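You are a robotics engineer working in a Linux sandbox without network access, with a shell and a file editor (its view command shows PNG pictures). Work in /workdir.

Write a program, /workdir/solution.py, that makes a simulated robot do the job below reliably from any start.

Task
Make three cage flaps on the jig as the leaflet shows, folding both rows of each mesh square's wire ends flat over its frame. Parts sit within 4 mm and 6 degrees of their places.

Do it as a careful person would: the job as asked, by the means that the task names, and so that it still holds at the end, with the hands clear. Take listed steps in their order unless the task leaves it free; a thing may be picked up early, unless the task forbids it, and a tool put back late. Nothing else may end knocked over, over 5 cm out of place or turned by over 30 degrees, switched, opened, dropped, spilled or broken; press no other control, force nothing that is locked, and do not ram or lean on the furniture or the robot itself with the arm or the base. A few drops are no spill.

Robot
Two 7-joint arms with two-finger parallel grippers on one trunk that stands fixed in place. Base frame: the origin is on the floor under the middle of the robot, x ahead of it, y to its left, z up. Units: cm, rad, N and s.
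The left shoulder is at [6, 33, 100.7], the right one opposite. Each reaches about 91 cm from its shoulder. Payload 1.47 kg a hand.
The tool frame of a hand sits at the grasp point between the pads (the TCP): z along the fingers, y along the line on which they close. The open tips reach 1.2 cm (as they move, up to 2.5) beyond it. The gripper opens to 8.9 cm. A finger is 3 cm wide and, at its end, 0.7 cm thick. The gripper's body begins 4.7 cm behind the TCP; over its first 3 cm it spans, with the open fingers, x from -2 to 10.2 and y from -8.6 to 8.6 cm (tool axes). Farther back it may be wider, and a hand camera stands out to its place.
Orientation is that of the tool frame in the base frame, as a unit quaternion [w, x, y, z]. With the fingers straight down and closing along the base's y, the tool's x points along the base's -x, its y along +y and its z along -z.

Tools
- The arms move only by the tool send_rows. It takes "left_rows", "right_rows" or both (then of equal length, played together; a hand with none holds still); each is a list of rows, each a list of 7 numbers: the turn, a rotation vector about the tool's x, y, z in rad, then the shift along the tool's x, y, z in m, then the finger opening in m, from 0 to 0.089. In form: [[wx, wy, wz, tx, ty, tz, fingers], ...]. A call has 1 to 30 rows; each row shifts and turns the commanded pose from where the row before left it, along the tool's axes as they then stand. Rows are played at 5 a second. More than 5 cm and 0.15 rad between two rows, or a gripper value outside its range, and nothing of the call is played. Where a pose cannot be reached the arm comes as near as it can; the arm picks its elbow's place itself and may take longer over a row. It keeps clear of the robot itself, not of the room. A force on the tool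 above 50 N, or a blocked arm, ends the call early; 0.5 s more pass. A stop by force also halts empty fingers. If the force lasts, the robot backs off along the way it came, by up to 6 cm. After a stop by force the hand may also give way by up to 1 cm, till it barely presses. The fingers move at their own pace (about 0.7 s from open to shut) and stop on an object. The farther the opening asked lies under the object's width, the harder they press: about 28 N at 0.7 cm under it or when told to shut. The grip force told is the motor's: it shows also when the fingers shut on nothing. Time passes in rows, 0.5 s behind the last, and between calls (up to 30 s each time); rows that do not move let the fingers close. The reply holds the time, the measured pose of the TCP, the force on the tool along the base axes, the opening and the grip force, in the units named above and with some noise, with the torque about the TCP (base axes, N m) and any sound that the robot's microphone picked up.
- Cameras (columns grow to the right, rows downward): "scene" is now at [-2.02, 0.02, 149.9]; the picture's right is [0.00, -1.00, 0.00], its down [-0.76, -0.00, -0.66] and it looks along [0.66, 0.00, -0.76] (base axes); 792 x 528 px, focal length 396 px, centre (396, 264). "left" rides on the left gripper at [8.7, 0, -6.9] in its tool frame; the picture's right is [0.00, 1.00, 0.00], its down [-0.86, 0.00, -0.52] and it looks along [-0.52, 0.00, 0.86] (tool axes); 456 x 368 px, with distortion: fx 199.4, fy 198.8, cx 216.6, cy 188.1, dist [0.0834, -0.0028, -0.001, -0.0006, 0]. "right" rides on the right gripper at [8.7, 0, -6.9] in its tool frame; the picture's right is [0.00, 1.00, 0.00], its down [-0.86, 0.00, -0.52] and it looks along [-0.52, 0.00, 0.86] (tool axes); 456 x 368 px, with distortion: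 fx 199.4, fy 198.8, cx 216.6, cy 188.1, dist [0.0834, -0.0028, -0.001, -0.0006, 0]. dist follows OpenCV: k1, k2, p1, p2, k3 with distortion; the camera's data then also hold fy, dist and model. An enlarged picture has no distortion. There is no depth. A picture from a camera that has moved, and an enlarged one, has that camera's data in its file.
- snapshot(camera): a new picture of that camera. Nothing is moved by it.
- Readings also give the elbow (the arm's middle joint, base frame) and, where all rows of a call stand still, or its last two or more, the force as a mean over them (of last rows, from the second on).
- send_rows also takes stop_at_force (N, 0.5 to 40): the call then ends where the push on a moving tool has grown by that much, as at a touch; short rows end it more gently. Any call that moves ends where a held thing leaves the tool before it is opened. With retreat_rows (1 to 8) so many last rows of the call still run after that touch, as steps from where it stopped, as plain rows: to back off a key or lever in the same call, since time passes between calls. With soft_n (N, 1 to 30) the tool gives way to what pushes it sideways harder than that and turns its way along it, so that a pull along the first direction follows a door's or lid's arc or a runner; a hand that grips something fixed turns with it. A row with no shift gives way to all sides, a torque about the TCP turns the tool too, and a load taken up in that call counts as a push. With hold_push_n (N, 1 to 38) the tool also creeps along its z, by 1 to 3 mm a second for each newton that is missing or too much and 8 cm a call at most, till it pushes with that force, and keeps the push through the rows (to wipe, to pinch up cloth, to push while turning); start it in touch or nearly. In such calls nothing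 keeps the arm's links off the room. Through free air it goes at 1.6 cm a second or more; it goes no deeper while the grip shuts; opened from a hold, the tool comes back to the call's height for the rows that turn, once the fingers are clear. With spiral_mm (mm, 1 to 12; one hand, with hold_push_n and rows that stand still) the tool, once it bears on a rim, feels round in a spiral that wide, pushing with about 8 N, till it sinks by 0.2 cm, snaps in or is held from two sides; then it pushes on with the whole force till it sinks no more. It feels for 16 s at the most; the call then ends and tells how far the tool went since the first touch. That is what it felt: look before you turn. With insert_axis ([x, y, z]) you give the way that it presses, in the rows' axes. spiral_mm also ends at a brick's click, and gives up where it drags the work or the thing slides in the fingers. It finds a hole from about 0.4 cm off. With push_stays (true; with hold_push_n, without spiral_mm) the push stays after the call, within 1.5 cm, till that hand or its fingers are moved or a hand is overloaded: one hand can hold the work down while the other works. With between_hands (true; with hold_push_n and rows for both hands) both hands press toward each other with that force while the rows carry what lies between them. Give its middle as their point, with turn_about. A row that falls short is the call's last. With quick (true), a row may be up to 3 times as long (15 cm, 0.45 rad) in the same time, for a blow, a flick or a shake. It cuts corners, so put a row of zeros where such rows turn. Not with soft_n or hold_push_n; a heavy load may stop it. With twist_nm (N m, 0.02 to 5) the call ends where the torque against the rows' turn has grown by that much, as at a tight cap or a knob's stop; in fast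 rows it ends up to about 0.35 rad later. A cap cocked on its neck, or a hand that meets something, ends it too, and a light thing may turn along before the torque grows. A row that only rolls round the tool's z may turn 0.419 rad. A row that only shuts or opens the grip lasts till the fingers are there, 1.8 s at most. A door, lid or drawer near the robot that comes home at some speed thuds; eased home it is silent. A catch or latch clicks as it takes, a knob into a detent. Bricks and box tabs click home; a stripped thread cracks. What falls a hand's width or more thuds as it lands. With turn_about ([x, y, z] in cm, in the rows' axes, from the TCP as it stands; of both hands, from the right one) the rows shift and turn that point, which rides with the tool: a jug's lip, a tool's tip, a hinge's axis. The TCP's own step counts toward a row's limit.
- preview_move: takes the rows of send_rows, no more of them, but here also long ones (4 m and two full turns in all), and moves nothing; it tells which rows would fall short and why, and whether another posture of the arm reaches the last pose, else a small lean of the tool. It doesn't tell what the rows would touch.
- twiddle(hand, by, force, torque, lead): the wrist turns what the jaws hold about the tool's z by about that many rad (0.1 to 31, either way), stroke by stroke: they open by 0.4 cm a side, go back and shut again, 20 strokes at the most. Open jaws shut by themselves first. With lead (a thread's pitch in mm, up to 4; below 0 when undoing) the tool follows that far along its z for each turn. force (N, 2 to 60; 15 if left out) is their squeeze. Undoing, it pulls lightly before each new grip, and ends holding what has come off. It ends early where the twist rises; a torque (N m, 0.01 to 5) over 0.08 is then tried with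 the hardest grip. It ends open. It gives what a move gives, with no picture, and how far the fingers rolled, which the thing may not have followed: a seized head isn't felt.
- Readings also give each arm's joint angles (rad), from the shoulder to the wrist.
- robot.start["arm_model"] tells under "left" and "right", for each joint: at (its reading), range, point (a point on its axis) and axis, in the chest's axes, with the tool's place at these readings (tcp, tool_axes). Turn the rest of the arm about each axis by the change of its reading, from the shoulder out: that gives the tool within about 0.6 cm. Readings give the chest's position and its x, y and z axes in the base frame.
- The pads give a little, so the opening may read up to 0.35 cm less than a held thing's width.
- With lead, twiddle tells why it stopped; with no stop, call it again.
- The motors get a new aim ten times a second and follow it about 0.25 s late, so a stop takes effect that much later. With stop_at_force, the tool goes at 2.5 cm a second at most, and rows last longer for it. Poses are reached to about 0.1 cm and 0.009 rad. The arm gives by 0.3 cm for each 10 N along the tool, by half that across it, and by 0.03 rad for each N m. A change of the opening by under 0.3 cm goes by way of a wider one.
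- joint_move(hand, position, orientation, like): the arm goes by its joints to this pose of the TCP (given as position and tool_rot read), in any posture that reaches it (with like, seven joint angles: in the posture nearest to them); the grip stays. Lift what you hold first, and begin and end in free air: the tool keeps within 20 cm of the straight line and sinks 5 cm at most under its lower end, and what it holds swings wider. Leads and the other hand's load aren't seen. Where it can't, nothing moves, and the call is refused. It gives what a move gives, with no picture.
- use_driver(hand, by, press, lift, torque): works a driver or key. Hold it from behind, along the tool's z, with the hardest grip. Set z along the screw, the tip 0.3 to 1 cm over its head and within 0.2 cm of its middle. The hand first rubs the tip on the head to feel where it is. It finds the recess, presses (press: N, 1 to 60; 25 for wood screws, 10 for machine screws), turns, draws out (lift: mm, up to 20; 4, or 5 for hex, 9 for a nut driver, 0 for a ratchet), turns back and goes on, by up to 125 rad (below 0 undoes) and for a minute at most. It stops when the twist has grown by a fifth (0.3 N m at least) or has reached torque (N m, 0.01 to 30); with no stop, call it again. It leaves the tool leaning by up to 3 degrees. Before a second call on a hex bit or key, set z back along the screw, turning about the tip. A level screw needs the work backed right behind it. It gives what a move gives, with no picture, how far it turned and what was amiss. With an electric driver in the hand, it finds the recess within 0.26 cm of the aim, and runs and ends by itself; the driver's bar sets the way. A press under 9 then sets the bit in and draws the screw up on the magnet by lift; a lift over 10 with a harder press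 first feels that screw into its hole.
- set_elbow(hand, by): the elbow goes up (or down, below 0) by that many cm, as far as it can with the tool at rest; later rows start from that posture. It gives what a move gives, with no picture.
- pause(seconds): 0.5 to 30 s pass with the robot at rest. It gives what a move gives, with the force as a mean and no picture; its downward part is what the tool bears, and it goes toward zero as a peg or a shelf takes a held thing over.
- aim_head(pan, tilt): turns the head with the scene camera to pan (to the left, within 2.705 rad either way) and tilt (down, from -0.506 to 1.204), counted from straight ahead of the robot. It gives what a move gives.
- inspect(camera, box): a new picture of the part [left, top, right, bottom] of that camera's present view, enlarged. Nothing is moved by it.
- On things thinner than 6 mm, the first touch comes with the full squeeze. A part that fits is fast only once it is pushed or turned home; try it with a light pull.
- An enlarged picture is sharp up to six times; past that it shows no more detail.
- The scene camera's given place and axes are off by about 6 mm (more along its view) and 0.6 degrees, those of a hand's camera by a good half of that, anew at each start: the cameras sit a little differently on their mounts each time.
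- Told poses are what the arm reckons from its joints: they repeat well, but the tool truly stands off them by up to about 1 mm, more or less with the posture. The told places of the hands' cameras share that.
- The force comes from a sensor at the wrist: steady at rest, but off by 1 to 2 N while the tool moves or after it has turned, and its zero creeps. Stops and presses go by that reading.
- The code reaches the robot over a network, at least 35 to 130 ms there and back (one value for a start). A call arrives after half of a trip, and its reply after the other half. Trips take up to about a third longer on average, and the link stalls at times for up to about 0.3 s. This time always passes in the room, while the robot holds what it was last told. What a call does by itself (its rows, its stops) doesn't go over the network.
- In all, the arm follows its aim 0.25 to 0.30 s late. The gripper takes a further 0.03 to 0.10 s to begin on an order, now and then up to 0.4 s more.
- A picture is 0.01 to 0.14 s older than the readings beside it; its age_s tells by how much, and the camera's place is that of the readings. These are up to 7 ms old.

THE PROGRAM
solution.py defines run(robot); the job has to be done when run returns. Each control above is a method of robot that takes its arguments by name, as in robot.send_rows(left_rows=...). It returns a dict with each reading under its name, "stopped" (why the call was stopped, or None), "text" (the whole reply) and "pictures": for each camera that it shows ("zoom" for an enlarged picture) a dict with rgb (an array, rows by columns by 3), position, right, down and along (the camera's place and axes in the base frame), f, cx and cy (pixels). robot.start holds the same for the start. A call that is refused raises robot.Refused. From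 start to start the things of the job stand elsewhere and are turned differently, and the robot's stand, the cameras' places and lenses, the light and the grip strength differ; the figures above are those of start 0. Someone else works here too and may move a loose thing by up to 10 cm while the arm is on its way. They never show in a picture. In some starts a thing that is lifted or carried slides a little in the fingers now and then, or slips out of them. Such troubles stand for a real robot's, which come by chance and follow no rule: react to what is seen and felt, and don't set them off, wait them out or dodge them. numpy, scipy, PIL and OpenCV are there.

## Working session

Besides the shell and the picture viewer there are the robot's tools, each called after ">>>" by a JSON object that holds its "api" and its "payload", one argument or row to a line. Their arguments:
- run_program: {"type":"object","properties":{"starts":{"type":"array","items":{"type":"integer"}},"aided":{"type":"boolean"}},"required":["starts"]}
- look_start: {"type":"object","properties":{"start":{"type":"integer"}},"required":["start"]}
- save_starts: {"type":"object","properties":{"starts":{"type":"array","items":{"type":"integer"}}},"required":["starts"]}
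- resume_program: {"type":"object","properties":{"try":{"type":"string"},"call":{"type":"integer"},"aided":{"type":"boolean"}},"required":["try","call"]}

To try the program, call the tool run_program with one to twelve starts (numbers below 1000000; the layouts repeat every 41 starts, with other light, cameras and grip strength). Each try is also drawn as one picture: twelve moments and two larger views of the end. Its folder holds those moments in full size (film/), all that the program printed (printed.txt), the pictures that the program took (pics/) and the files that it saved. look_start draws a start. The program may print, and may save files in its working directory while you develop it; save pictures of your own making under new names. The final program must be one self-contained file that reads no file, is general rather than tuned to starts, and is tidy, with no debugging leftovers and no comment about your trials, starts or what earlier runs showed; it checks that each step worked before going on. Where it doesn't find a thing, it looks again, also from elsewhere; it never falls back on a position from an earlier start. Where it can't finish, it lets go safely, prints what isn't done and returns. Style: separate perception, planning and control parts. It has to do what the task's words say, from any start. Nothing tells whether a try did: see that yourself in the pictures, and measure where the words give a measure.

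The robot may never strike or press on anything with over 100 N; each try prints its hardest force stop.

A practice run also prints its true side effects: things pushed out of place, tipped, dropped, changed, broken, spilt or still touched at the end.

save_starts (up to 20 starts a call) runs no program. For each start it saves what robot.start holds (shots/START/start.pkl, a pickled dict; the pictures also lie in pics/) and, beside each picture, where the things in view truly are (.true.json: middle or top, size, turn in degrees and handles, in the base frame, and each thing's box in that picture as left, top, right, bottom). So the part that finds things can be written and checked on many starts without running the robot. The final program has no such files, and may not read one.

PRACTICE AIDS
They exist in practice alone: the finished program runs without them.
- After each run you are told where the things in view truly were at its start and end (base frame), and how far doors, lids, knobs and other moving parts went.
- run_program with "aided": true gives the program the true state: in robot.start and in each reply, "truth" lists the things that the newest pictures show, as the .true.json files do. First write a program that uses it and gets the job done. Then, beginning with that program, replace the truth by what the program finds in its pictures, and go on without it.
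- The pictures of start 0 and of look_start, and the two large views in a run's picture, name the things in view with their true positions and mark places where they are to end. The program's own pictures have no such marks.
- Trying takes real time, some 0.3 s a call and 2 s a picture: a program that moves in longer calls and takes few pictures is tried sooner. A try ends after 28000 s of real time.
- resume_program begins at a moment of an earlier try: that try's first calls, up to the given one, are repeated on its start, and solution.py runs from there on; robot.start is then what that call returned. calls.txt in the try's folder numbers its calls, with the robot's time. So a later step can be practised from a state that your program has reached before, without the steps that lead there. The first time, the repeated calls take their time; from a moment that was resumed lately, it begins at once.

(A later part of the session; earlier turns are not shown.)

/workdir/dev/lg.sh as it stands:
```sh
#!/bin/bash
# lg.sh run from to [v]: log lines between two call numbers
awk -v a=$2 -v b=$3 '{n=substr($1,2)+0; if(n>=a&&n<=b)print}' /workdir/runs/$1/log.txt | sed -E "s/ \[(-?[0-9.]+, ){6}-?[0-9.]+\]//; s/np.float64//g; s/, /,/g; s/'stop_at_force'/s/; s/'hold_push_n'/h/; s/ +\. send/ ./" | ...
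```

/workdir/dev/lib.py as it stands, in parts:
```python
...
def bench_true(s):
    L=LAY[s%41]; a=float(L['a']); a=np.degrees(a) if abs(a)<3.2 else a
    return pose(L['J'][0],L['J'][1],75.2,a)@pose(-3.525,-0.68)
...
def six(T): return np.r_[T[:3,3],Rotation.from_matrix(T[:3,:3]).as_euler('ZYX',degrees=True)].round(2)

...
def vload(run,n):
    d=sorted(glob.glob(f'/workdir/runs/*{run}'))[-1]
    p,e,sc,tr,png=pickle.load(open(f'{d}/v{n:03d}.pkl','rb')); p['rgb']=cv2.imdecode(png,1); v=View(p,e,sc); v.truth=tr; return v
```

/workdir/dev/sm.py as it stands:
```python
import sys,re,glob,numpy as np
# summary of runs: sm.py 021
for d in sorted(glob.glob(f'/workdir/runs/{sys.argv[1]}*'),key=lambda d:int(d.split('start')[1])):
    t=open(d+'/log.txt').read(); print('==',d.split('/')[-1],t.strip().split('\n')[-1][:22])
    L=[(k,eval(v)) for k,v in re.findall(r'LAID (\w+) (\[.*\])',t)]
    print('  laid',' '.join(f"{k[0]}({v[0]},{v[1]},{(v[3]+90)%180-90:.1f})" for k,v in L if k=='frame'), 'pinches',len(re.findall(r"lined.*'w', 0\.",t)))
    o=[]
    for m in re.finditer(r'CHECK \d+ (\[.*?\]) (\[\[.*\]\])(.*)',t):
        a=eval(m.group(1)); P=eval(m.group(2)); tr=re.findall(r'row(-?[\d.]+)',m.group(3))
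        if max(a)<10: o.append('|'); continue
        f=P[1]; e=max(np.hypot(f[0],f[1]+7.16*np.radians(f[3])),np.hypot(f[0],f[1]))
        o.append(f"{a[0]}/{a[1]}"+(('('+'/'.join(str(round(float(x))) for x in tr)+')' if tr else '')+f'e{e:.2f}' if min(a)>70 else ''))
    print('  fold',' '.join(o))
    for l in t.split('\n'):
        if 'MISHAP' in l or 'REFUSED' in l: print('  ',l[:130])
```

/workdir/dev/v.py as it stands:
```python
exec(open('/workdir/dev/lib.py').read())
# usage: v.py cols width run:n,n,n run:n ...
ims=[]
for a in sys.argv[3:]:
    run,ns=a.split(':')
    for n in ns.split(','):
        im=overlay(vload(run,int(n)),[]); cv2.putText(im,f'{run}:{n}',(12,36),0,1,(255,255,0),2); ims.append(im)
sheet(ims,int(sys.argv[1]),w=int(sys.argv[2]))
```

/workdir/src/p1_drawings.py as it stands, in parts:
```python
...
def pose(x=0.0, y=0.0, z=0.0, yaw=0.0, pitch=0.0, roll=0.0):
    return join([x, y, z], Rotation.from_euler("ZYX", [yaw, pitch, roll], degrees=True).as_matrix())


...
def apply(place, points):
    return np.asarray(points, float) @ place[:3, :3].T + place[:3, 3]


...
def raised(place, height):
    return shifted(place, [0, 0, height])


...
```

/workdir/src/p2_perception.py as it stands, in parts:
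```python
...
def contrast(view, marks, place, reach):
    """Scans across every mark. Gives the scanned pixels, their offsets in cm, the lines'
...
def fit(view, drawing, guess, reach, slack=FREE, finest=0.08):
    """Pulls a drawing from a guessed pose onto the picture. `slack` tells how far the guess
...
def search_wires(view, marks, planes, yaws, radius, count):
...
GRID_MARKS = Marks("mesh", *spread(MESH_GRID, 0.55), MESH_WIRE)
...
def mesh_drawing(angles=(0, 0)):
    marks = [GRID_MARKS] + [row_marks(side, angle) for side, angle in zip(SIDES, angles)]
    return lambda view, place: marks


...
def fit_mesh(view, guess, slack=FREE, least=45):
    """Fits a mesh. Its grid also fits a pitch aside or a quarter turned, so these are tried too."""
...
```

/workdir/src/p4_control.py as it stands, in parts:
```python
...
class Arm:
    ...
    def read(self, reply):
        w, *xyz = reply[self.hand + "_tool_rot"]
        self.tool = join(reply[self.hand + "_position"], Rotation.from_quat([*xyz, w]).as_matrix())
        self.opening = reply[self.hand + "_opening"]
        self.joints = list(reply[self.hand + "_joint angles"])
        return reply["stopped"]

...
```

>>> {"api": "run_program", "payload": {
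  "starts": [11,48,52,17,18,19,20,21,22,23,24,25]
}}

```text
start 11: the program ran to its end; ended at 369 s after 290 calls; force stops 0; side effects: none; picture: runs/024_start11/film.png
truly, at the start (base frame, cm): pronged mesh square middle [72.0, -7.5, 75.4], turned -19.0 degrees; bent flap frame middle [89.3, -22.5, 77.3], turned -135.0 degrees; pronged mesh square middle [75.7, -23.3, 75.4], turned -135.0 degrees; bent flap frame middle [44.8, -67.0, 77.3], turned -135.0 degrees; pronged mesh square middle [25.8, -52.4, 75.4], turned 46.0 degrees; bent flap frame middle [36.5, -75.3, 77.3], turned -135.0 degrees; flap jig middle [56.0, -40.8, 77.1], turned -135.0 degrees; cage flap job board middle [62.6, -48.4, 75.6], turned -135.0 degrees
truly, at the end (base frame, cm): pronged mesh square middle [44.0, -47.7, 78.4], turned -135.0 degrees; bent flap frame middle [49.2, -52.5, 78.5], turned -136.0 degrees; pronged mesh square middle [52.9, -38.9, 78.4], turned -135.0 degrees; bent flap frame middle [67.0, -34.9, 78.5], turned -135.0 degrees; pronged mesh square middle [61.8, -30.1, 78.4], turned 45.0 degrees; bent flap frame middle [58.2, -43.7, 78.5], turned -135.0 degrees; row of wire ends middle [46.3, -45.5, 78.6], turned to 98.9 degrees (shut -30.0, open 105.0); row of wire ends middle [41.8, -49.9, 78.6], turned to 97.6 degrees (shut -30.0, open 105.0)
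truly, parts that move: row of wire ends turns from -30 (shut) to 105 (open) degrees: 0 at the start, 0 to 0 on the way, 0 at the end; row of wire ends turns from -30 (shut) to 105 (open) degrees: -0 at the start, -0 to -0 on the way, -0 at the end; row of wire ends turns from -30 (shut) to 105 (open) degrees: 0 at the start, 0 to 0 on the way, 0 at the end; row of wire ends turns from -30 (shut) to 105 (open) degrees: -0 at the start, -0 to -0 on the way, -0 at the end; row of wire ends turns from -30 (shut) to 105 (open) degrees: -0 at the start, -0 to -0 on the way, 0 at the end; row of wire ends turns from -30 (shut) to 105 (open) degrees: -0 at the start, -0 to -0 on the way, -0 at the end; row of wire ends turns from -30 (shut) to 105 (open) degrees: 0 at the start, 0 to 0 on the way, 0 at the end; row of wire ends turns from -30 (shut) to 105 (open) degrees: -0 at the start, -0 to -0 on the way, -0 at the end
The middle flap: done
The left flap: done
The right flap: done

start 48: the program ran to its end; ended at 334 s after 285 calls; force stops 0; side effects: none; picture: runs/024_start48/film.png
truly, at the start (base frame, cm): pronged mesh square middle [68.8, -12.9, 75.4], turned -88.0 degrees; bent flap frame middle [89.3, -22.5, 77.3], turned -135.0 degrees; pronged mesh square middle [75.7, -23.3, 75.4], turned -135.0 degrees; bent flap frame middle [44.8, -67.0, 77.3], turned -135.0 degrees; pronged mesh square middle [22.7, -65.2, 75.4], turned 138.0 degrees; bent flap frame middle [36.5, -75.3, 77.3], turned -135.0 degrees; flap jig middle [56.1, -40.8, 77.1], turned -135.0 degrees
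truly, at the end (base frame, cm): pronged mesh square middle [44.2, -47.8, 78.4], turned -135.0 degrees; bent flap frame middle [49.3, -52.6, 78.5], turned -135.0 degrees; pronged mesh square middle [53.0, -39.0, 78.4], turned -135.0 degrees; bent flap frame middle [58.3, -43.8, 78.5], turned -135.0 degrees; pronged mesh square middle [61.8, -30.1, 78.4], turned -135.0 degrees; bent flap frame middle [67.1, -35.0, 78.5], turned -135.0 degrees; row of wire ends middle [46.4, -45.6, 78.6], turned to 97.8 degrees (shut -30.0, open 105.0); row of wire ends middle [42.0, -50.0, 78.6], turned to 100.4 degrees (shut -30.0, open 105.0)
truly, parts that move: row of wire ends turns from -30 (shut) to 105 (open) degrees: 0 at the start, 0 to 0 on the way, 0 at the end; row of wire ends turns from -30 (shut) to 105 (open) degrees: 0 at the start, 0 to 0 on the way, 0 at the end; row of wire ends turns from -30 (shut) to 105 (open) degrees: -0 at the start, -0 to -0 on the way, 0 at the end; row of wire ends turns from -30 (shut) to 105 (open) degrees: -0 at the start, -0 to -0 on the way, -0 at the end; row of wire ends turns from -30 (shut) to 105 (open) degrees: 0 at the start, 0 to 0 on the way, 0 at the end; row of wire ends turns from -30 (shut) to 105 (open) degrees: 0 at the start, 0 to 0 on the way, 0 at the end; row of wire ends turns from -30 (shut) to 105 (open) degrees: 0 at the start, 0 to 0 on the way, 0 at the end; row of wire ends turns from -30 (shut) to 105 (open) degrees: 0 at the start, 0 to 0 on the way, 0 at the end
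The middle flap: done
The left flap: done
The right flap: done

start 52: the program ran to its end; ended at 443 s after 381 calls; force stops 0; side effects: none; picture: runs/024_start52/film.png
truly, at the start (base frame, cm): pronged mesh square middle [72.0, -7.5, 75.4], turned -19.0 degrees; bent flap frame middle [89.3, -22.5, 77.3], turned -135.0 degrees; pronged mesh square middle [75.7, -23.3, 75.4], turned -135.0 degrees; bent flap frame middle [44.8, -67.0, 77.3], turned -135.0 degrees; pronged mesh square middle [25.8, -52.4, 75.4], turned 46.0 degrees; bent flap frame middle [36.5, -75.3, 77.3], turned -135.0 degrees
truly, at the end (base frame, cm): pronged mesh square middle [44.1, -47.8, 78.4], turned -135.0 degrees; bent flap frame middle [49.4, -52.5, 78.5], turned -134.0 degrees; pronged mesh square middle [52.9, -39.0, 78.4], turned -135.0 degrees; bent flap frame middle [67.0, -35.0, 78.5], turned -135.0 degrees; pronged mesh square middle [61.8, -30.2, 78.4], turned 45.0 degrees; bent flap frame middle [58.2, -43.8, 78.5], turned -134.0 degrees; row of wire ends middle [46.3, -45.6, 78.6], turned to 97.2 degrees (shut -30.0, open 105.0); row of wire ends middle [41.8, -50.0, 78.6], turned to 97.0 degrees (shut -30.0, open 105.0); row of wire ends middle [50.7, -41.2, 78.6], turned to 100.1 degrees (shut -30.0, open 105.0)
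truly, parts that move: row of wire ends turns from -30 (shut) to 105 (open) degrees: 0 at the start, 0 to 0 on the way, 0 at the end; row of wire ends turns from -30 (shut) to 105 (open) degrees: -0 at the start, -0 to -0 on the way, -0 at the end; row of wire ends turns from -30 (shut) to 105 (open) degrees: 0 at the start, 0 to 0 on the way, 0 at the end; row of wire ends turns from -30 (shut) to 105 (open) degrees: -0 at the start, -0 to -0 on the way, -0 at the end; row of wire ends turns from -30 (shut) to 105 (open) degrees: -0 at the start, -0 to -0 on the way, 0 at the end; row of wire ends turns from -30 (shut) to 105 (open) degrees: -0 at the start, -0 to -0 on the way, -0 at the end; row of wire ends turns from -30 (shut) to 105 (open) degrees: 0 at the start, 0 to 0 on the way, 0 at the end; row of wire ends turns from -30 (shut) to 105 (open) degrees: -0 at the start, -0 to -0 on the way, -0 at the end
Trying again: a mesh has come off its place
Trying again: a row of wire ends does not lie flat
The middle flap: done
The left flap: done
The right flap: done

start 17: the program ran to its end; ended at 364 s after 292 calls; force stops 0; side effects: none; picture: runs/024_start17/film.png
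truly, at the start (base frame, cm): pronged mesh square middle [58.5, 24.3, 75.4], turned 81.0 degrees; bent flap frame middle [79.1, 27.3, 77.3], turned -90.0 degrees; pronged mesh square middle [74.5, 17.1, 75.4], turned 70.0 degrees; bent flap frame middle [79.1, -35.7, 77.3], turned -90.0 degrees; pronged mesh square middle [60.9, -44.1, 75.4], turned -121.0 degrees; bent flap frame middle [79.1, -47.4, 77.3], turned -90.0 degrees; flap jig middle [68.5, -9.3, 77.1], turned -90.0 degrees; row of wire ends middle [59.0, -47.2, 76.1], turned to -0.0 degrees (shut -30.0, open 105.0)
truly, at the end (base frame, cm): pronged mesh square middle [64.9, -10.1, 78.4], turned 90.0 degrees; bent flap frame middle [72.0, 2.9, 78.5], turned -90.0 degrees; pronged mesh square middle [64.9, 2.6, 78.4], turned 90.0 degrees; bent flap frame middle [72.0, -22.2, 78.5], turned -90.0 degrees; pronged mesh square middle [64.9, -22.5, 78.4], turned -91.0 degrees; bent flap frame middle [72.1, -9.9, 78.5], turned -90.0 degrees
truly, parts that move: row of wire ends turns from -30 (shut) to 105 (open) degrees: -0 at the start, -0 to -0 on the way, 0 at the end; row of wire ends turns from -30 (shut) to 105 (open) degrees: 0 at the start, 0 to 0 on the way, 0 at the end; row of wire ends turns from -30 (shut) to 105 (open) degrees: -0 at the start, -0 to -0 on the way, -0 at the end; row of wire ends turns from -30 (shut) to 105 (open) degrees: -0 at the start, -0 to -0 on the way, -0 at the end; row of wire ends turns from -30 (shut) to 105 (open) degrees: 0 at the start, 0 to 0 on the way, 0 at the end; row of wire ends turns from -30 (shut) to 105 (open) degrees: 0 at the start, 0 to 0 on the way, 0 at the end; row of wire ends turns from -30 (shut) to 105 (open) degrees: -0 at the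 start, -0 to -0 on the way, -0 at the end; row of wire ends turns from -30 (shut) to 105 (open) degrees: 0 at the start, 0 to 0 on the way, 0 at the end
The middle flap: done
The left flap: done
The right flap: done

start 18: the program ran to its end; ended at 343 s after 292 calls; force stops 0; side effects: none; picture: runs/024_start18/film.png
truly, at the start (base frame, cm): pronged mesh square middle [54.8, 37.8, 75.4], turned 91.0 degrees; bent flap frame middle [79.1, 42.3, 77.3], turned -90.0 degrees; pronged mesh square middle [70.0, 32.0, 75.4], turned -90.0 degrees; bent flap frame middle [79.1, -20.7, 77.3], turned -90.0 degrees; pronged mesh square middle [57.7, -25.5, 75.4], turned -95.0 degrees; bent flap frame middle [79.1, -32.4, 77.3], turned -90.0 degrees; flap jig middle [68.5, 5.7, 77.1], turned -90.0 degrees
truly, at the end (base frame, cm): pronged mesh square middle [64.9, 5.1, 78.4], turned 90.0 degrees; bent flap frame middle [72.0, 18.0, 78.5], turned -89.0 degrees; pronged mesh square middle [64.9, 17.6, 78.4], turned -90.0 degrees; bent flap frame middle [72.0, 5.4, 78.5], turned -90.0 degrees; pronged mesh square middle [64.9, -7.6, 78.4], turned -91.0 degrees; bent flap frame middle [72.0, -7.3, 78.5], turned -91.0 degrees
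truly, parts that move: row of wire ends turns from -30 (shut) to 105 (open) degrees: -0 at the start, -0 to -0 on the way, -0 at the end; row of wire ends turns from -30 (shut) to 105 (open) degrees: -0 at the start, -0 to -0 on the way, -0 at the end; row of wire ends turns from -30 (shut) to 105 (open) degrees: 0 at the start, 0 to 0 on the way, 0 at the end; row of wire ends turns from -30 (shut) to 105 (open) degrees: -0 at the start, -0 to -0 on the way, 0 at the end; row of wire ends turns from -30 (shut) to 105 (open) degrees: 0 at the start, 0 to 0 on the way, -0 at the end; row of wire ends turns from -30 (shut) to 105 (open) degrees: -0 at the start, -0 to -0 on the way, -0 at the end; row of wire ends turns from -30 (shut) to 105 (open) degrees: 0 at the start, 0 to 0 on the way, 0 at the end; row of wire ends turns from -30 (shut) to 105 (open) degrees: 0 at the start, 0 to 0 on the way, 0 at the end
The middle flap: done
The left flap: done
The right flap: done

start 19: the program ran to its end; ended at 360 s after 303 calls; force stops 0; side effects: none; picture: runs/024_start19/film.png
truly, at the start (base frame, cm): pronged mesh square middle [63.4, 40.3, 75.4], turned -103.0 degrees; bent flap frame middle [79.1, 37.3, 77.3], turned -90.0 degrees; pronged mesh square middle [70.0, 27.0, 75.4], turned -90.0 degrees; bent flap frame middle [79.1, -25.7, 77.3], turned -90.0 degrees; pronged mesh square middle [63.1, -38.2, 75.4], turned 166.0 degrees; bent flap frame middle [79.1, -37.4, 77.3], turned -90.0 degrees
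truly, at the end (base frame, cm): pronged mesh square middle [65.0, -0.1, 78.4], turned -90.0 degrees; bent flap frame middle [72.1, 12.9, 78.5], turned -90.0 degrees; pronged mesh square middle [65.0, 12.6, 78.4], turned -90.0 degrees; bent flap frame middle [72.1, 0.1, 78.5], turned -91.0 degrees; pronged mesh square middle [64.9, -12.6, 78.4], turned 90.0 degrees; bent flap frame middle [72.0, -12.3, 78.5], turned -90.0 degrees
truly, parts that move: row of wire ends turns from -30 (shut) to 105 (open) degrees: -0 at the start, -0 to -0 on the way, -0 at the end; row of wire ends turns from -30 (shut) to 105 (open) degrees: 0 at the start, 0 to 0 on the way, 0 at the end; row of wire ends turns from -30 (shut) to 105 (open) degrees: -0 at the start, -0 to -0 on the way, -0 at the end; row of wire ends turns from -30 (shut) to 105 (open) degrees: -0 at the start, -0 to -0 on the way, -0 at the end; row of wire ends turns from -30 (shut) to 105 (open) degrees: 0 at the start, 0 to 0 on the way, 0 at the end; row of wire ends turns from -30 (shut) to 105 (open) degrees: -0 at the start, -0 to -0 on the way, -0 at the end; row of wire ends turns from -30 (shut) to 105 (open) degrees: 0 at the start, 0 to 0 on the way, 0 at the end; row of wire ends turns from -30 (shut) to 105 (open) degrees: 0 at the start, 0 to 0 on the way, 0 at the end
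The middle flap: done
The left flap: done
The right flap: done

start 20: the program ran to its end; ended at 382 s after 293 calls; force stops 0; side effects: none; picture: runs/024_start20/film.png
truly, at the start (base frame, cm): pronged mesh square middle [55.3, 25.9, 75.4], turned -134.0 degrees; bent flap frame middle [79.1, 32.3, 77.3], turned -90.0 degrees; pronged mesh square middle [78.2, 22.0, 75.4], turned -118.0 degrees; bent flap frame middle [79.1, -30.7, 77.3], turned -90.0 degrees; pronged mesh square middle [60.0, -40.7, 75.4], turned -133.0 degrees; bent flap frame middle [79.1, -42.4, 77.3], turned -90.0 degrees; flap jig middle [68.5, -4.3, 77.1], turned -90.0 degrees
truly, at the end (base frame, cm): pronged mesh square middle [64.9, 7.6, 78.4], turned -90.0 degrees; bent flap frame middle [72.0, 7.9, 78.5], turned -90.0 degrees; pronged mesh square middle [64.9, -5.1, 78.4], turned -90.0 degrees; bent flap frame middle [72.1, -17.2, 78.5], turned -90.0 degrees; pronged mesh square middle [65.0, -17.6, 78.4], turned -90.0 degrees; bent flap frame middle [72.1, -4.9, 78.5], turned -90.0 degrees
truly, parts that move: row of wire ends turns from -30 (shut) to 105 (open) degrees: -0 at the start, -0 to -0 on the way, 0 at the end; row of wire ends turns from -30 (shut) to 105 (open) degrees: -0 at the start, -0 to -0 on the way, -0 at the end; row of wire ends turns from -30 (shut) to 105 (open) degrees: 0 at the start, 0 to 0 on the way, 0 at the end; row of wire ends turns from -30 (shut) to 105 (open) degrees: 0 at the start, 0 to 0 on the way, 0 at the end; row of wire ends turns from -30 (shut) to 105 (open) degrees: -0 at the start, -0 to -0 on the way, -0 at the end; row of wire ends turns from -30 (shut) to 105 (open) degrees: -0 at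 the start, -0 to -0 on the way, -0 at the end; row of wire ends turns from -30 (shut) to 105 (open) degrees: 0 at the start, 0 to 0 on the way, 0 at the end; row of wire ends turns from -30 (shut) to 105 (open) degrees: 0 at the start, 0 to 0 on the way, 0 at the end
The middle flap: done
The left flap: done
The right flap: done

start 21: the program ran to its end; ended at 338 s after 278 calls; force stops 0; side effects: none; picture: runs/024_start21/film.png
truly, at the start (base frame, cm): pronged mesh square middle [56.0, 32.2, 75.4], turned -95.0 degrees; bent flap frame middle [79.1, 37.3, 77.3], turned -90.0 degrees; pronged mesh square middle [66.5, 27.6, 75.4], turned 104.0 degrees; bent flap frame middle [79.1, -25.7, 77.3], turned -90.0 degrees; pronged mesh square middle [56.7, -27.0, 75.4], turned -48.0 degrees; bent flap frame middle [79.1, -37.4, 77.3], turned -90.0 degrees; flap jig middle [68.5, 0.7, 77.1], turned -90.0 degrees
truly, at the end (base frame, cm): pronged mesh square middle [65.0, 0.1, 78.4], turned -90.0 degrees; bent flap frame middle [72.0, 12.9, 78.5], turned -90.0 degrees; pronged mesh square middle [64.9, 12.6, 78.4], turned 90.0 degrees; bent flap frame middle [72.1, 0.5, 78.5], turned -90.0 degrees; pronged mesh square middle [65.0, -12.6, 78.4], turned -90.0 degrees; bent flap frame middle [72.1, -12.3, 78.5], turned -90.0 degrees
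truly, parts that move: row of wire ends turns from -30 (shut) to 105 (open) degrees: 0 at the start, 0 to 0 on the way, 0 at the end; row of wire ends turns from -30 (shut) to 105 (open) degrees: 0 at the start, 0 to 0 on the way, 0 at the end; row of wire ends turns from -30 (shut) to 105 (open) degrees: -0 at the start, -0 to -0 on the way, -0 at the end; row of wire ends turns from -30 (shut) to 105 (open) degrees: 0 at the start, 0 to 0 on the way, 0 at the end; row of wire ends turns from -30 (shut) to 105 (open) degrees: -0 at the start, -0 to -0 on the way, -0 at the end; row of wire ends turns from -30 (shut) to 105 (open) degrees: 0 at the start, 0 to 0 on the way, 0 at the end; row of wire ends turns from -30 (shut) to 105 (open) degrees: -0 at the start, -0 to -0 on the way, -0 at the end; row of wire ends turns from -30 (shut) to 105 (open) degrees: -0 at the start, -0 to -0 on the way, -0 at the end
The middle flap: done
The left flap: done
The right flap: done

start 22: the program ran to its end; ended at 369 s after 281 calls; force stops 0; side effects: none; picture: runs/024_start22/film.png
truly, at the start (base frame, cm): pronged mesh square middle [66.8, 41.6, 74.2], turned 67.0 degrees; bent flap frame middle [79.1, 27.3, 77.3], turned -90.0 degrees; pronged mesh square middle [77.3, 16.6, 75.4], turned 8.0 degrees; bent flap frame middle [79.1, -35.7, 77.3], turned -90.0 degrees; pronged mesh square middle [54.3, -46.8, 75.4], turned -175.0 degrees; bent flap frame middle [79.1, -47.4, 77.3], turned -90.0 degrees; flap jig middle [68.5, -9.3, 77.1], turned -90.0 degrees
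truly, at the end (base frame, cm): pronged mesh square middle [64.9, 2.6, 78.4], turned 90.0 degrees; bent flap frame middle [72.0, 2.9, 78.5], turned -90.0 degrees; pronged mesh square middle [64.9, -10.0, 78.4], turned 90.0 degrees; bent flap frame middle [72.1, -9.7, 78.5], turned -90.0 degrees; pronged mesh square middle [65.0, -22.6, 78.4], turned -90.0 degrees; bent flap frame middle [72.1, -22.2, 78.5], turned -89.0 degrees
truly, parts that move: row of wire ends turns from -30 (shut) to 105 (open) degrees: 0 at the start, 0 to 0 on the way, 0 at the end; row of wire ends turns from -30 (shut) to 105 (open) degrees: -0 at the start, -0 to -0 on the way, -0 at the end; row of wire ends turns from -30 (shut) to 105 (open) degrees: 0 at the start, 0 to 0 on the way, 0 at the end; row of wire ends turns from -30 (shut) to 105 (open) degrees: 0.4 at the start, 0.4 to 0.4 on the way, 0.4 at the end; row of wire ends turns from -30 (shut) to 105 (open) degrees: 0 at the start, 0 to 0 on the way, 0 at the end; row of wire ends turns from -30 (shut) to 105 (open) degrees: 0.4 at the start, 0.4 to 0.4 on the way, 0.4 at the end; row of wire ends turns from -30 (shut) to 105 (open) degrees: 0 at the start, 0 to 0 on the way, 0 at the end; row of wire ends turns from -30 (shut) to 105 (open) degrees: 0.4 at the start, 0.4 to 0.4 on the way, 0.4 at the end
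The middle flap: done
The left flap: done
The right flap: done

start 23: the program ran to its end; ended at 369 s after 298 calls; force stops 0; side effects: none; picture: runs/024_start23/film.png
truly, at the start (base frame, cm): pronged mesh square middle [54.6, 35.0, 75.4], turned -20.0 degrees; bent flap frame middle [79.1, 37.3, 77.3], turned -90.0 degrees; pronged mesh square middle [70.0, 27.0, 75.4], turned -90.0 degrees; bent flap frame middle [79.1, -25.7, 77.3], turned -90.0 degrees; pronged mesh square middle [62.2, -26.2, 75.4], turned 10.0 degrees; bent flap frame middle [79.1, -37.4, 77.3], turned -90.0 degrees; flap jig middle [68.5, 0.7, 77.1], turned -90.0 degrees; cage flap job board middle [78.5, 0.0, 75.6], turned -90.0 degrees
truly, at the end (base frame, cm): pronged mesh square middle [64.9, -0.1, 78.4], turned -90.0 degrees; bent flap frame middle [72.1, 13.0, 78.5], turned -89.0 degrees; pronged mesh square middle [64.9, 12.6, 78.4], turned -90.0 degrees; bent flap frame middle [72.1, 0.2, 78.5], turned -90.0 degrees; pronged mesh square middle [64.9, -12.6, 78.4], turned 90.0 degrees; bent flap frame middle [72.1, -12.3, 78.5], turned -90.0 degrees
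truly, parts that move: row of wire ends turns from -30 (shut) to 105 (open) degrees: 0 at the start, 0 to 0 on the way, -0 at the end; row of wire ends turns from -30 (shut) to 105 (open) degrees: -0 at the start, -0 to -0 on the way, -0 at the end; row of wire ends turns from -30 (shut) to 105 (open) degrees: 0 at the start, 0 to 0 on the way, 0 at the end; row of wire ends turns from -30 (shut) to 105 (open) degrees: -0 at the start, -0 to -0 on the way, -0 at the end; row of wire ends turns from -30 (shut) to 105 (open) degrees: 0 at the start, 0 to 0 on the way, 0 at the end; row of wire ends turns from -30 (shut) to 105 (open) degrees: -0 at the start, -0 to -0 on the way, -0 at the end; row of wire ends turns from -30 (shut) to 105 (open) degrees: 0 at the start, 0 to 0 on the way, 0 at the end; row of wire ends turns from -30 (shut) to 105 (open) degrees: 0 at the start, 0 to 0 on the way, 0 at the end
The middle flap: done
The left flap: done
The right flap: done

start 24: the program ran to its end; ended at 368 s after 302 calls; force stops 0; side effects: none; picture: runs/024_start24/film.png
truly, at the start (base frame, cm): pronged mesh square middle [55.0, 28.0, 75.4], turned -23.0 degrees; bent flap frame middle [79.1, 37.3, 77.3], turned -90.0 degrees; pronged mesh square middle [70.0, 27.0, 75.4], turned -90.0 degrees; bent flap frame middle [79.1, -25.7, 77.3], turned -90.0 degrees; pronged mesh square middle [61.6, -30.3, 75.4], turned -175.0 degrees; bent flap frame middle [79.1, -37.4, 77.3], turned -90.0 degrees; flap jig middle [68.5, 0.7, 77.1], turned -90.0 degrees; row of wire ends middle [58.3, 26.6, 76.1], turned to 0.0 degrees (shut -30.0, open 105.0); cage flap job board middle [78.5, 0.0, 75.6], turned -90.0 degrees
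truly, at the end (base frame, cm): pronged mesh square middle [64.9, 0.1, 78.4], turned -90.0 degrees; bent flap frame middle [72.2, 13.0, 78.5], turned -89.0 degrees; pronged mesh square middle [65.0, 12.6, 78.4], turned -90.0 degrees; bent flap frame middle [72.1, -12.3, 78.5], turned -90.0 degrees; pronged mesh square middle [65.0, -12.6, 78.4], turned 90.0 degrees; bent flap frame middle [72.0, 0.4, 78.5], turned -90.0 degrees
truly, parts that move: row of wire ends turns from -30 (shut) to 105 (open) degrees: 0 at the start, 0 to 0 on the way, 0 at the end; row of wire ends turns from -30 (shut) to 105 (open) degrees: 0 at the start, 0 to 0 on the way, 0 at the end; row of wire ends turns from -30 (shut) to 105 (open) degrees: -0 at the start, -0 to -0 on the way, -0 at the end; row of wire ends turns from -30 (shut) to 105 (open) degrees: -0 at the start, -0 to -0 on the way, -0 at the end; row of wire ends turns from -30 (shut) to 105 (open) degrees: -0 at the start, -0 to -0 on the way, 0 at the end; row of wire ends turns from -30 (shut) to 105 (open) degrees: 0 at the start, 0 to 0 on the way, 0 at the end; row of wire ends turns from -30 (shut) to 105 (open) degrees: 0 at the start, 0 to 0 on the way, 0 at the end; row of wire ends turns from -30 (shut) to 105 (open) degrees: 0 at the start, 0 to 0 on the way, 0 at the end
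The middle flap: done
The left flap: done
The right flap: done

start 25: the program ran to its end; ended at 555 s after 439 calls; force stops 0; side effects: none; picture: runs/024_start25/film.png
truly, at the start (base frame, cm): pronged mesh square middle [60.4, 29.9, 75.4], turned 174.0 degrees; bent flap frame middle [79.1, 32.3, 77.3], turned -90.0 degrees; pronged mesh square middle [73.3, 22.7, 75.4], turned 41.0 degrees; bent flap frame middle [79.1, -30.7, 77.3], turned -90.0 degrees; pronged mesh square middle [62.9, -36.8, 75.4], turned 94.0 degrees; bent flap frame middle [79.1, -42.4, 77.3], turned -90.0 degrees; flap jig middle [68.5, -4.3, 77.1], turned -90.0 degrees
truly, at the end (base frame, cm): pronged mesh square middle [64.9, 7.6, 78.4], turned -90.0 degrees; bent flap frame middle [72.0, 8.0, 78.5], turned -90.0 degrees; pronged mesh square middle [64.9, -5.1, 78.4], turned 90.0 degrees; bent flap frame middle [72.1, -4.8, 78.5], turned -90.0 degrees; pronged mesh square middle [64.9, -17.6, 78.4], turned 90.0 degrees; bent flap frame middle [72.0, -17.2, 78.5], turned -90.0 degrees
truly, parts that move: row of wire ends turns from -30 (shut) to 105 (open) degrees: 0 at the start, 0 to 0 on the way, 0 at the end; row of wire ends turns from -30 (shut) to 105 (open) degrees: -0 at the start, -0 to -0 on the way, -0 at the end; row of wire ends turns from -30 (shut) to 105 (open) degrees: 0 at the start, 0 to 0 on the way, 0 at the end; row of wire ends turns from -30 (shut) to 105 (open) degrees: -0 at the start, -0 to -0 on the way, 0 at the end; row of wire ends turns from -30 (shut) to 105 (open) degrees: 0 at the start, 0 to 0 on the way, -0 at the end; row of wire ends turns from -30 (shut) to 105 (open) degrees: 0 at the start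, 0 to 0 on the way, 0 at the end; row of wire ends turns from -30 (shut) to 105 (open) degrees: -0 at the start, -0 to -0 on the way, -0 at the end; row of wire ends turns from -30 (shut) to 105 (open) degrees: -0 at the start, -0 to -0 on the way, -0 at the end
Trying again: the mesh is no longer where it was
The middle flap: done
The left flap: done
The right flap: done
```

```bash
cd /workdir; python3 dev/sm.py 024; tail -qn1 runs/024*/log.txt
```

```text
== 024_start11 [290 368] cpu 9 j3 (2.
  laid f(0.04,-0.1,0.2) f(0.07,-0.07,-0.0) f(-0.04,-0.1,-0.3) pinches 1
  fold | 51/57 99/96e0.23 | 42/66 99/99e0.10 | 51/60 99/96e0.05 99/99e0.10 99/96e0.23
== 024_start17 [292 364] cpu 9 j3 (0.
  laid f(0.11,-0.03,-0.3) f(0.07,-0.07,0.2) f(0.02,0.03,0.4) pinches 1
  fold | 48/54 96/93e0.14 | 51/60 96/102e0.14 | 57/45 102/96e0.21 96/102e0.14 96/93e0.15
== 024_start18 [292 343] cpu 10 j3 (0
  laid f(0.03,0.01,0.5) f(0.08,0.03,-0.1) f(-0.02,0.06,-0.8) pinches 1
  fold | 54/36 99/96e0.16 | 48/42 99/90e0.23 | 60/54 96/93e0.24 99/93e0.23 99/96e0.16
== 024_start19 [303 360] cpu 10 j3 (0
  laid f(0.07,-0.08,-0.7) f(0.09,-0.06,0.2) f(0.06,0.03,-0.2) pinches 2
  fold | 54/57 102/96e0.16 | 48/60 96/96e0.15 | 63/45 99/99e0.17 96/96e0.15 102/96e0.15
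== 024_start20 [293 382] cpu 9 j3 (0.
  laid f(0.08,-0.01,0.5) f(0.02,-0.14,-0.3) f(0.11,-0.03,0.3) pinches 1
  fold | 45/60 99/96e0.08 | 48/54 96/99e0.15 | 60/48 102/90e0.21 96/99e0.15 99/96e0.08
== 024_start21 [278 338] cpu 9 j3 (0.
  laid f(0.05,-0.05,0.3) f(0.06,-0.11,-0.4) f(0.04,0.04,-0.5) pinches 0
  fold | 48/57 96/99e0.18 | 60/48 102/93e0.23 | 63/51 99/99e0.20 102/93e0.22 96/99e0.18
== 024_start22 [281 369] cpu 10 j3 (0
  laid f(0.08,0.02,-0.2) f(0.04,-0.05,0.2) f(0.05,-0.05,0.3) pinches 0
  fold | 48/57 99/96e0.08 | 54/51 99/96e0.12 | 42/60 99/90e0.22 99/96e0.12 99/96e0.08
== 024_start23 [298 369] cpu 9 j3 (0.
  laid f(0.05,0.03,-0.2) f(0.06,0.05,-0.3) f(0.11,-0.04,0.3) pinches 2
  fold | 63/63 99/102e0.15 | 57/63 96/102e0.14 | 63/60 99/96e0.23 96/102e0.15 99/102e0.15
== 024_start24 [302 368] cpu 10 j3 (0
  laid f(0.09,0.03,0.1) f(0.11,0.01,-0.1) f(-0.0,-0.0,-0.1) pinches 1
  fold | 42/63 99/102e0.13 | 48/36 99/93e0.16 | 60/48 99/93e0.25 96/93e0.16 96/102e0.14
== 024_start25 [439 555] cpu 37 j3 (0
  laid f(0.09,-0.01,0.3) f(0.06,-0.05,-0.4) f(0.09,0.01,0.4) pinches 0
  fold | 54/57 99/99e0.12 | 54/51 99/102e0.12 | 57/45 105/93e0.25 99/99e0.13 99/96e0.11
   [105 138] MISHAP in line_up the mesh is no longer where it was
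== 024_start48 [285 334] cpu 8 j3 (2.
  laid f(0.09,-0.02,-0.2) f(0.06,-0.05,-0.1) f(0.03,0.01,-0.0) pinches 2
  fold | 51/66 99/102e0.17 | 42/66 102/96e0.06 | 51/63 93/102e0.16 102/96e0.05 99/99e0.17
== 024_start52 [381 443] cpu 11 j3 (2
  laid f(0.1,-0.04,-0.6) f(0.03,-0.02,-0.1) f(0.05,-0.05,-0.4) pinches 2
  fold 3/33 24/60 27/60 27/60 27/60 27/60 27/60 27/60 51/66 99/96e0.14 | 48/57 96/99e0.14 | 45/57 96/99e0.10 96/102e0.14 96/96e0.14
   [201 230] MISHAP in watch a mesh has come off its place
   [295 328] MISHAP in fold a row of wire ends does not lie flat
[290 368] cpu 9 j3 (2.112, 203) elbow (-38.6, 25)
[292 364] cpu 9 j3 (0.18, 22) elbow (-28.8, 130)
[292 343] cpu 10 j3 (0.124, 22) elbow (-38.4, 230)
[303 360] cpu 10 j3 (0.099, 126) elbow (-34.8, 190)
[293 382] cpu 9 j3 (0.22, 56) elbow (-31.7, 133)
[278 338] cpu 9 j3 (0.079, 50) elbow (-34.5, 174)
[281 369] cpu 10 j3 (0.461, 61) elbow (-28.6, 176)
[298 369] cpu 9 j3 (0.257, 50) elbow (-34.3, 184)
[302 368] cpu 10 j3 (0.417, 127) elbow (-38.7, 109)
[439 555] cpu 37 j3 (0.241, 203) elbow (-31.9, 329)
[285 334] cpu 8 j3 (2.166, 200) elbow (-38.8, 285)
[381 443] cpu 11 j3 (2.122, 197) elbow (-38.7, 25)
```

```bash
cd /workdir; W=190 bash dev/lg.sh 024_start52 176 225 | head -70; grep -E '^\[(19[0-9]|20[0-3]) ' runs/024_start52/log.txt | grep -oE '^\[[0-9]+|\[(-?[0-9.]+, ){6}-?[0-9.]+\]' | tr '\n' ' '
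```

```text
[176 199] . r 3  [83.13,-16.56,81.3] F [2.3,-1.8,0.0] o 7.96 0.1 
[178 200]  spot 44 True [84.19,-17.69,77.36,-44.94,-0.45,0.08] inhand  
[178 200] lined ('right','frame',[84.19,-17.69,77.36,-44.94],'->',(-47.7),'w',6.88,[-1.58,0.0,1.94,0.0,-45.0,-0.0],(4.88))
[179 202] . r 7 {s: 4} [83.06,-16.5,79.33] F [-0.1,-0.1,0.2] o 7.96 0.0 
[180 204] . r 2  [83.06,-16.49,79.32] F [-0.2,-0.1,-0.1] o 6.89 13.6 
[181 205] . r 4 {s: 6} [83.0,-16.45,80.78] F [0.1,0.1,-0.3] o 6.89 13.3 
[182 206] . r 3  [82.93,-16.42,82.79] F [-0.1,0.0,-0.1] o 6.89 13.7 
[184 207]  spot 45 True [84.14,-17.61,80.8,-45.01,-0.46,-0.06] inhand [-0.22,0.02,-2.58,-0.33,45.01,-0.19] 
[185 209] . r 5  [78.03,-11.5,82.75] F [0.3,0.2,-0.2] o 6.89 13.3 
[186 215] . r 26  [43.07,-46.52,82.93] F [0.0,0.2,-0.1] o 6.89 13.5 
[188 216]  watch 46 [44.19,-47.72,78.18,-44.89,-0.06,0.11]
[188 216]  spot 46 True [44.29,-47.73,80.97,-44.85,0.14,-0.03] inhand [-0.18,-0.01,-2.59,-0.4,45.17,-0.2] 
[189 217] . r 2  [43.02,-46.63,82.2] F [0.0,-0.1,-0.3] o 6.89 13.5 
[191 218]  watch 47 [44.17,-47.7,78.26,-44.93,0.05,0.06]
[191 218]  spot 47 True [44.25,-47.84,80.28,-45.45,-0.33,-0.06] inhand [-0.19,0.01,-2.58,-0.48,45.13,-0.43] 
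[192 219] . r 2  [43.04,-46.64,82.23] F [0.0,0.0,-0.2] o 7.59 0.2 
[193 221] . r 4  [43.02,-46.63,84.39] F [0.1,0.0,-0.2] o 7.59 0.1 
[194 222] . r 2  [43.01,-46.63,84.38] F [0.1,0.0,-0.1] o 8.89 0.1 
[196 223]  watch 48 [44.2,-47.7,78.19,-44.86,0.03,0.09]
[196 223]  spot 48 True [44.2,-47.78,78.49,-45.28,-0.35,0.26] inhand  
[196 223] LAID frame [0.05,-0.05,0.3,-0.42,-0.38,0.17]
[197 224] . r 2  [43.01,-46.64,86.25] F [0.0,0.2,0.0] o 8.89 0.1 
[198 227]    . join r 0  [44.57,-48.01,86.32] F [-2.3,1.5,-0.2] o 8.89 0.0 
[199 229] . r 3  [44.56,-48.03,82.37] F [-2.1,1.9,-0.1] o 8.89 0.1 
[201 230] MISHAP in watch a mesh has come off its place
[201 230] plan ('right','mesh',[44.24,-47.77,78.22,-45.13],'->',(-47.7),'w',7.35,[0.0,0.0,1.89,0.0,0.0,-0.0],(1.29))
[202 231] . r 2  [44.26,-47.82,85.18] F [-2.3,1.6,-0.4] o 8.89 0.0 
[204 232]  spot 50 True [46.72,-44.51,78.29,-60.88,-3.5,-11.32] inhand  
[205 233] . r 2  [44.25,-47.81,86.28] F [-2.2,1.8,-0.1] o 8.89 0.1 
[206 235]    . join r 0  [44.03,-45.77,86.28] F [-1.9,1.4,0.0] o 8.89 0.0 
[207 236] . r 2  [43.98,-45.73,83.76] F [-2.0,1.5,0.1] o 8.89 0.0 
[208 237] . r 1  [43.98,-45.73,83.76] F [-2.0,1.5,0.2] o 1.32 0.0 
[210 238]  spot 51 True [46.68,-44.47,78.24,-60.82,-3.41,-10.78] inhand  
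[210 238] lined ('right','mesh',[46.68,-44.47,78.24,-60.82],'->',(-47.7),'w',0.1,[0.0,-3.6,2.83,0.0,0.0,-0.0],(2.18))
[211 240] . r 7 {s: 4} [43.96,-45.75,81.76] F [0.0,0.1,-0.3] o 1.32 0.0 
[212 241] . r 2  [43.96,-45.75,81.77] F [-0.3,0.1,0.5] o 0.09 23.8 
[213 243] . r 4 {s: 6} [43.94,-45.79,83.32] F [0.1,-0.1,-0.4] o 0.09 23.7 
[214 244] . r 2  [43.99,-45.8,85.08] F [-0.2,0.0,0.0] o 0.09 23.8 
[216 245]  spot 52 True [46.69,-44.4,83.08,-60.99,-3.29,17.92] inhand [-0.01,3.38,-1.35,-0.2,-0.2,28.76] 
[217 247] . r 5  [42.67,-49.37,83.71] F [0.1,-0.8,0.2] o 0.09 23.4 
[219 248]  watch 53 [44.15,-47.7,78.15,-45.02,0.18,-0.08]
[221 249]  spot 54 True [44.27,-47.74,80.92,-45.1,0.13,0.39] inhand [0.0,3.34,-1.37,-0.14,-0.22,28.75] 
[222 251] . r 4  [42.55,-49.31,82.08] F [-0.1,-0.8,0.3] o 0.09 23.5 
[224 252]  watch 55 [44.22,-47.71,78.28,-44.97,0.12,0.07]
[191 [191 [192 [1.6, 0.2, -1.9, 2.7, -2.2, 0.2, 2.8] [193 [1.7, 0.3, -2.0, 2.7, -2.2, 0.1, 2.7] [194 [1.7, 0.3, -2.0, 2.7, -2.2, 0.1, 2.7] [196 [196 [196 [197 [1.8, 0.4, -2.1, 2.7, -2.1, 0.0, 2.7] [198 [-0.0, -0.0, -0.4, 2.4, -0.0, 0.8, 0.4] [199 [-0.0, 0.1, -0.4, 2.4, 0.0, 0.7, 0.4] [201 [201 [202 [-0.0, -0.0, -0.4, 2.4, 0.0, 0.7, 0.4] 
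```

```bash
cd /workdir; W=230 bash dev/lg.sh 024_start25 98 290 | grep -E "plan|sweep|survey|MISHAP|LAID"
```

```text
[105 138] MISHAP in line_up the mesh is no longer where it was
[110 145] sweep 26 [] 
[117 148] survey 31 [('mesh',[57.74,22.17,75.1,83.28]),('frame',[72.2,32.2,77.21,0.55]),('mesh',[62.67,-36.79,75.1,4.19]),('frame',[71.77,-42.61,77.21,0.19]),('frame',[71.85,-31.0,77.21,0.27])]
[121 156] sweep 32 [] 
[126 164] sweep 33 [] 
[131 171] sweep 34 [] 
[136 179] sweep 35 [] 
[141 186] sweep 36 [] 
[146 194] sweep 37 [] 
[151 201] sweep 38 [] 
[156 208] sweep 39 [] 
[161 216] sweep 40 [] 
[166 223] sweep 41 [] 
[171 231] sweep 42 [] 
[176 238] sweep 43 [] 
[176 238] plan ('left','mesh',[57.74,22.17,75.1,83.28],'->',(7.5),'w',7.35,[-0.0,-0.0,1.89,180.0,0.0,-0.0],(1.79))
[202 270] LAID mesh [-0.02,0.02,-0.05,179.73,-0.0,0.04]
[210 274] survey 54 [('frame',[72.19,32.2,77.21,0.64]),('mesh',[62.69,-36.8,75.1,4.21]),('frame',[71.86,-31.01,77.21,0.3]),('frame',[71.79,-42.61,77.21,0.22]),('mesh',[73.37,22.76,75.1,131.53])]
[210 274] plan ('left','mesh',[73.37,22.76,75.1,131.53],'->',(-5.0),'w',7.35,[-0.96,-0.0,2.13,180.0,-10.0,-0.0],(2.54))
[235 306] LAID mesh [-0.02,-0.0,-0.05,-179.83,-0.03,0.04]
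[235 306] plan ('right','mesh',[62.69,-36.8,75.1,4.21],'->',(-17.5),'w',7.35,[0.0,0.0,1.89,0.0,0.0,-0.0],(1.27))
[262 337] LAID mesh [-0.04,-0.0,-0.04,0.1,-0.01,-0.15]
[262 337] plan ('right','frame',[71.86,-31.01,77.21,0.3],'->',(-5.0),'w',6.88,[-0.25,0.0,1.42,0.0,0.0,-0.0],(1.36))
```

```bash
cd /workdir; W=230 bash dev/lg.sh 024_start25 0 106 | grep -E "plan|sweep|survey|MISHAP|LAID|spot" | cut -c1-220; python3 dev/v.py 3 500 024_start25:25,26,32,38 024_start52:48,49
```

```text
[38 38] survey 11 [('mesh',[60.47,30.02,75.1,83.46]),('frame',[72.2,32.2,77.21,0.56]),('mesh',[62.67,-36.81,75.1,4.18]),('frame',[71.85,-31.02,77.21,0.28]),('frame',[71.76,-42.63,77.21,0.2])]
[42 46] sweep 12 [] 
[47 54] sweep 13 [] 
[52 61] sweep 14 [] 
[57 69] sweep 15 [] 
[62 76] sweep 16 [] 
[67 84] sweep 17 [] 
[72 91] sweep 18 [] 
[77 99] sweep 19 [] 
[82 106] sweep 20 [] 
[87 113] sweep 21 [] 
[92 120] sweep 22 [] 
[97 128] sweep 23 [] 
[97 128] plan ('left','mesh',[60.47,30.02,75.1,83.46],'->',(7.5),'w',7.35,[0.0,0.0,1.89,0.0,0.0,-0.0],(1.81))
[102 136]  spot 24 True [60.42,29.81,75.1,82.98,0.4,0.24] inhand  
[105 138]  spot 25 False [60.42,29.81,75.1,82.98,0.4,0.24] inhand  
[105 138] MISHAP in line_up the mesh is no longer where it was
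```

View /tmp/m.png

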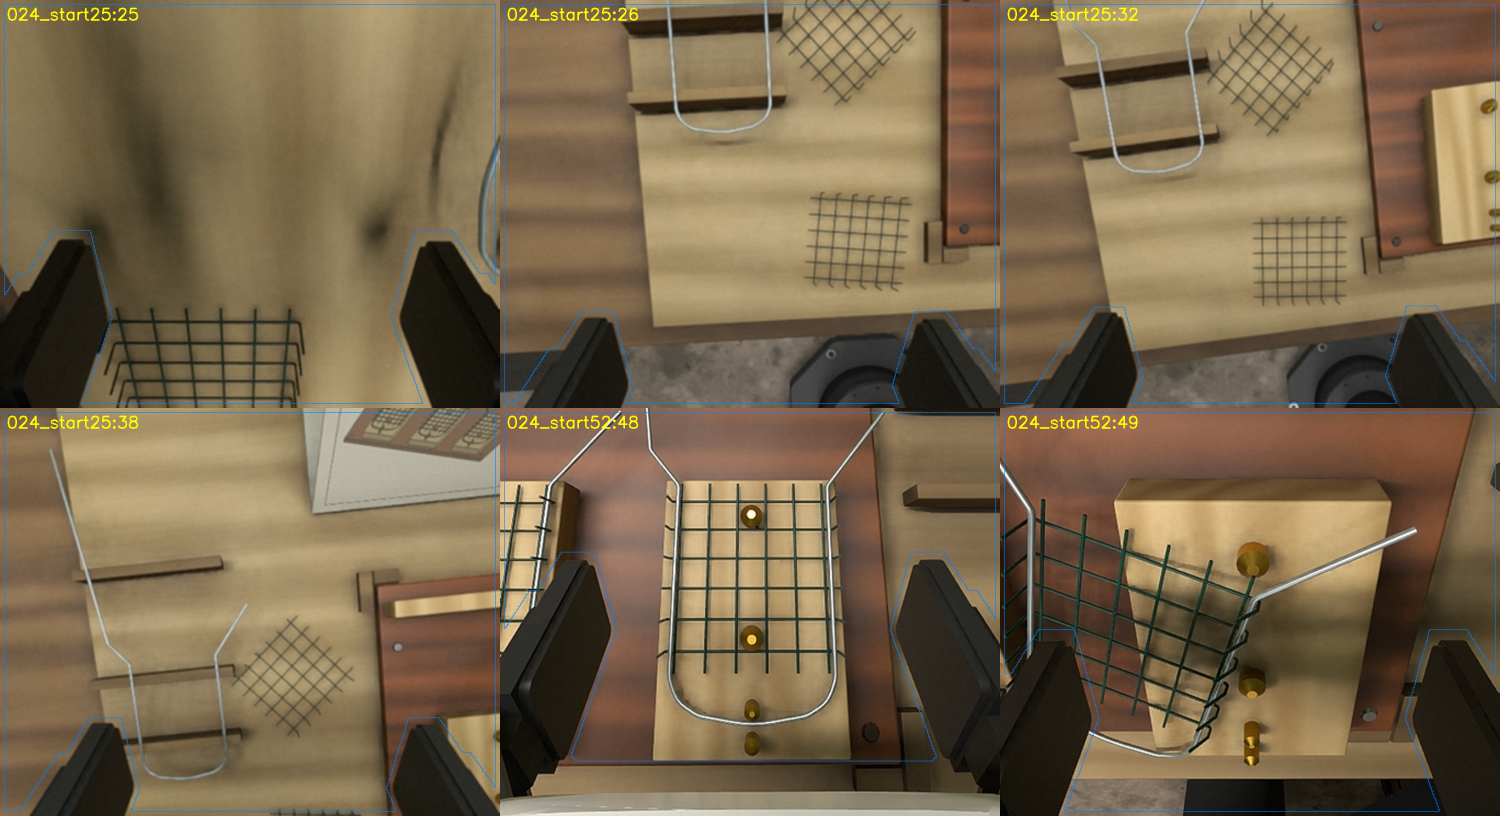

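```bash
cd /workdir; cat > /tmp/t20.py <<'E'
exec(open('/workdir/dev/lib.py').read())
B=bench_true(25)
for n,tg in ((26,(60.42,29.81)),(32,apply(B,[-3,30,0])[:2]),(38,apply(B,[13,30,0])[:2])):
    v=vload('024_start25',n)
    centre=pose(*tg,75.2+1.5)
    slants = [pose()] + [pose(yaw=a) @ pose(pitch=22) @ pose(yaw=-a) for a in range(0, 360, 60)]
    planes = [raised(centre, z) @ slant for z in (-2, 0, 2) for slant in slants]
    print(n)
    for g in search_wires(v,GRID_MARKS,planes,np.arange(0,90,3),15,3):
        m=fit(v,mesh_drawing(),g,0.5); b=fit_mesh(v,g); print('  ',six(g),'->',six(m.place),m.seen,m.found,b and six(b.place))
    for T in (pose(73.3,22.7,75.2,131),pose(57.7,22.1,75.2,83)):
        m=fit(v,mesh_drawing(),T,0.5); c=contrast(v,GRID_MARKS,m.place,0)
        print('  true',six(m.place),m.seen,m.found,np.percentile(c[4][:,2],[10,50,90]))
E
python3 /tmp/t20.py
```

```text
26
   [57.54 22.18 74.7  84.    0.    0.  ] -> [57.64 22.29 75.22 82.82 -0.5   0.15] 180 59 None
   [73.3  22.56 74.7  39.    0.    0.  ] -> [72.99 22.8  75.39 41.73 -1.71  1.25] 143 64 None
   [ 71.3   32.64  77.91  81.92  17.64 -13.36] -> [ 71.3   32.64  77.91  81.92  17.64 -13.36] 158 0 None
  true [ 73.06  22.74  75.29 130.99  -0.66  -0.05] 143 62 [0.294 0.965 1.154]
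  true [57.64 22.29 75.22 82.82 -0.52  0.14] 180 61 [0.839 0.984 1.116]
32
   [57.6  22.14 74.7  84.    0.    0.  ] -> [57.7  22.26 75.24 82.75 -1.   -0.27] 180 50 None
   [73.35 22.64 74.7  39.    0.    0.  ] -> [73.17 22.73 75.22 41.31 -0.76  0.77] 177 40 None
   [ 71.96  34.08  75.55  81.92  17.64 -13.36] -> [ 71.96  34.08  75.55  81.92  17.64 -13.36] 180 0 None
  true [ 73.15  22.7   75.24 131.08  -0.23  -0.26] 177 43 [0.775 0.946 1.088]
  true [57.7  22.26 75.24 82.75 -1.   -0.3 ] 180 50 [0.766 0.947 1.098]
38
   [73.22 22.77 74.7  39.    0.    0.  ] -> [73.22 22.77 74.7  39.    0.    0.  ] 180 0 None
   [76.62 14.09 80.8  88.79 19.5  10.39] -> [76.61 14.07 80.82 89.48 18.81 10.69] 176 14 None
   [81.85 14.77 78.7   0.    0.    0.  ] -> [ 81.88  14.28  78.17  -0.49 -15.94   2.28] 180 27 None
  true [ 73.3  22.7  75.2 131.    0.    0. ] 180 0 [0.266 0.531 0.737]
  true [57.7 22.1 75.2 83.   0.   0. ] 0 0 [-0.358 -0.007  0.991]
```

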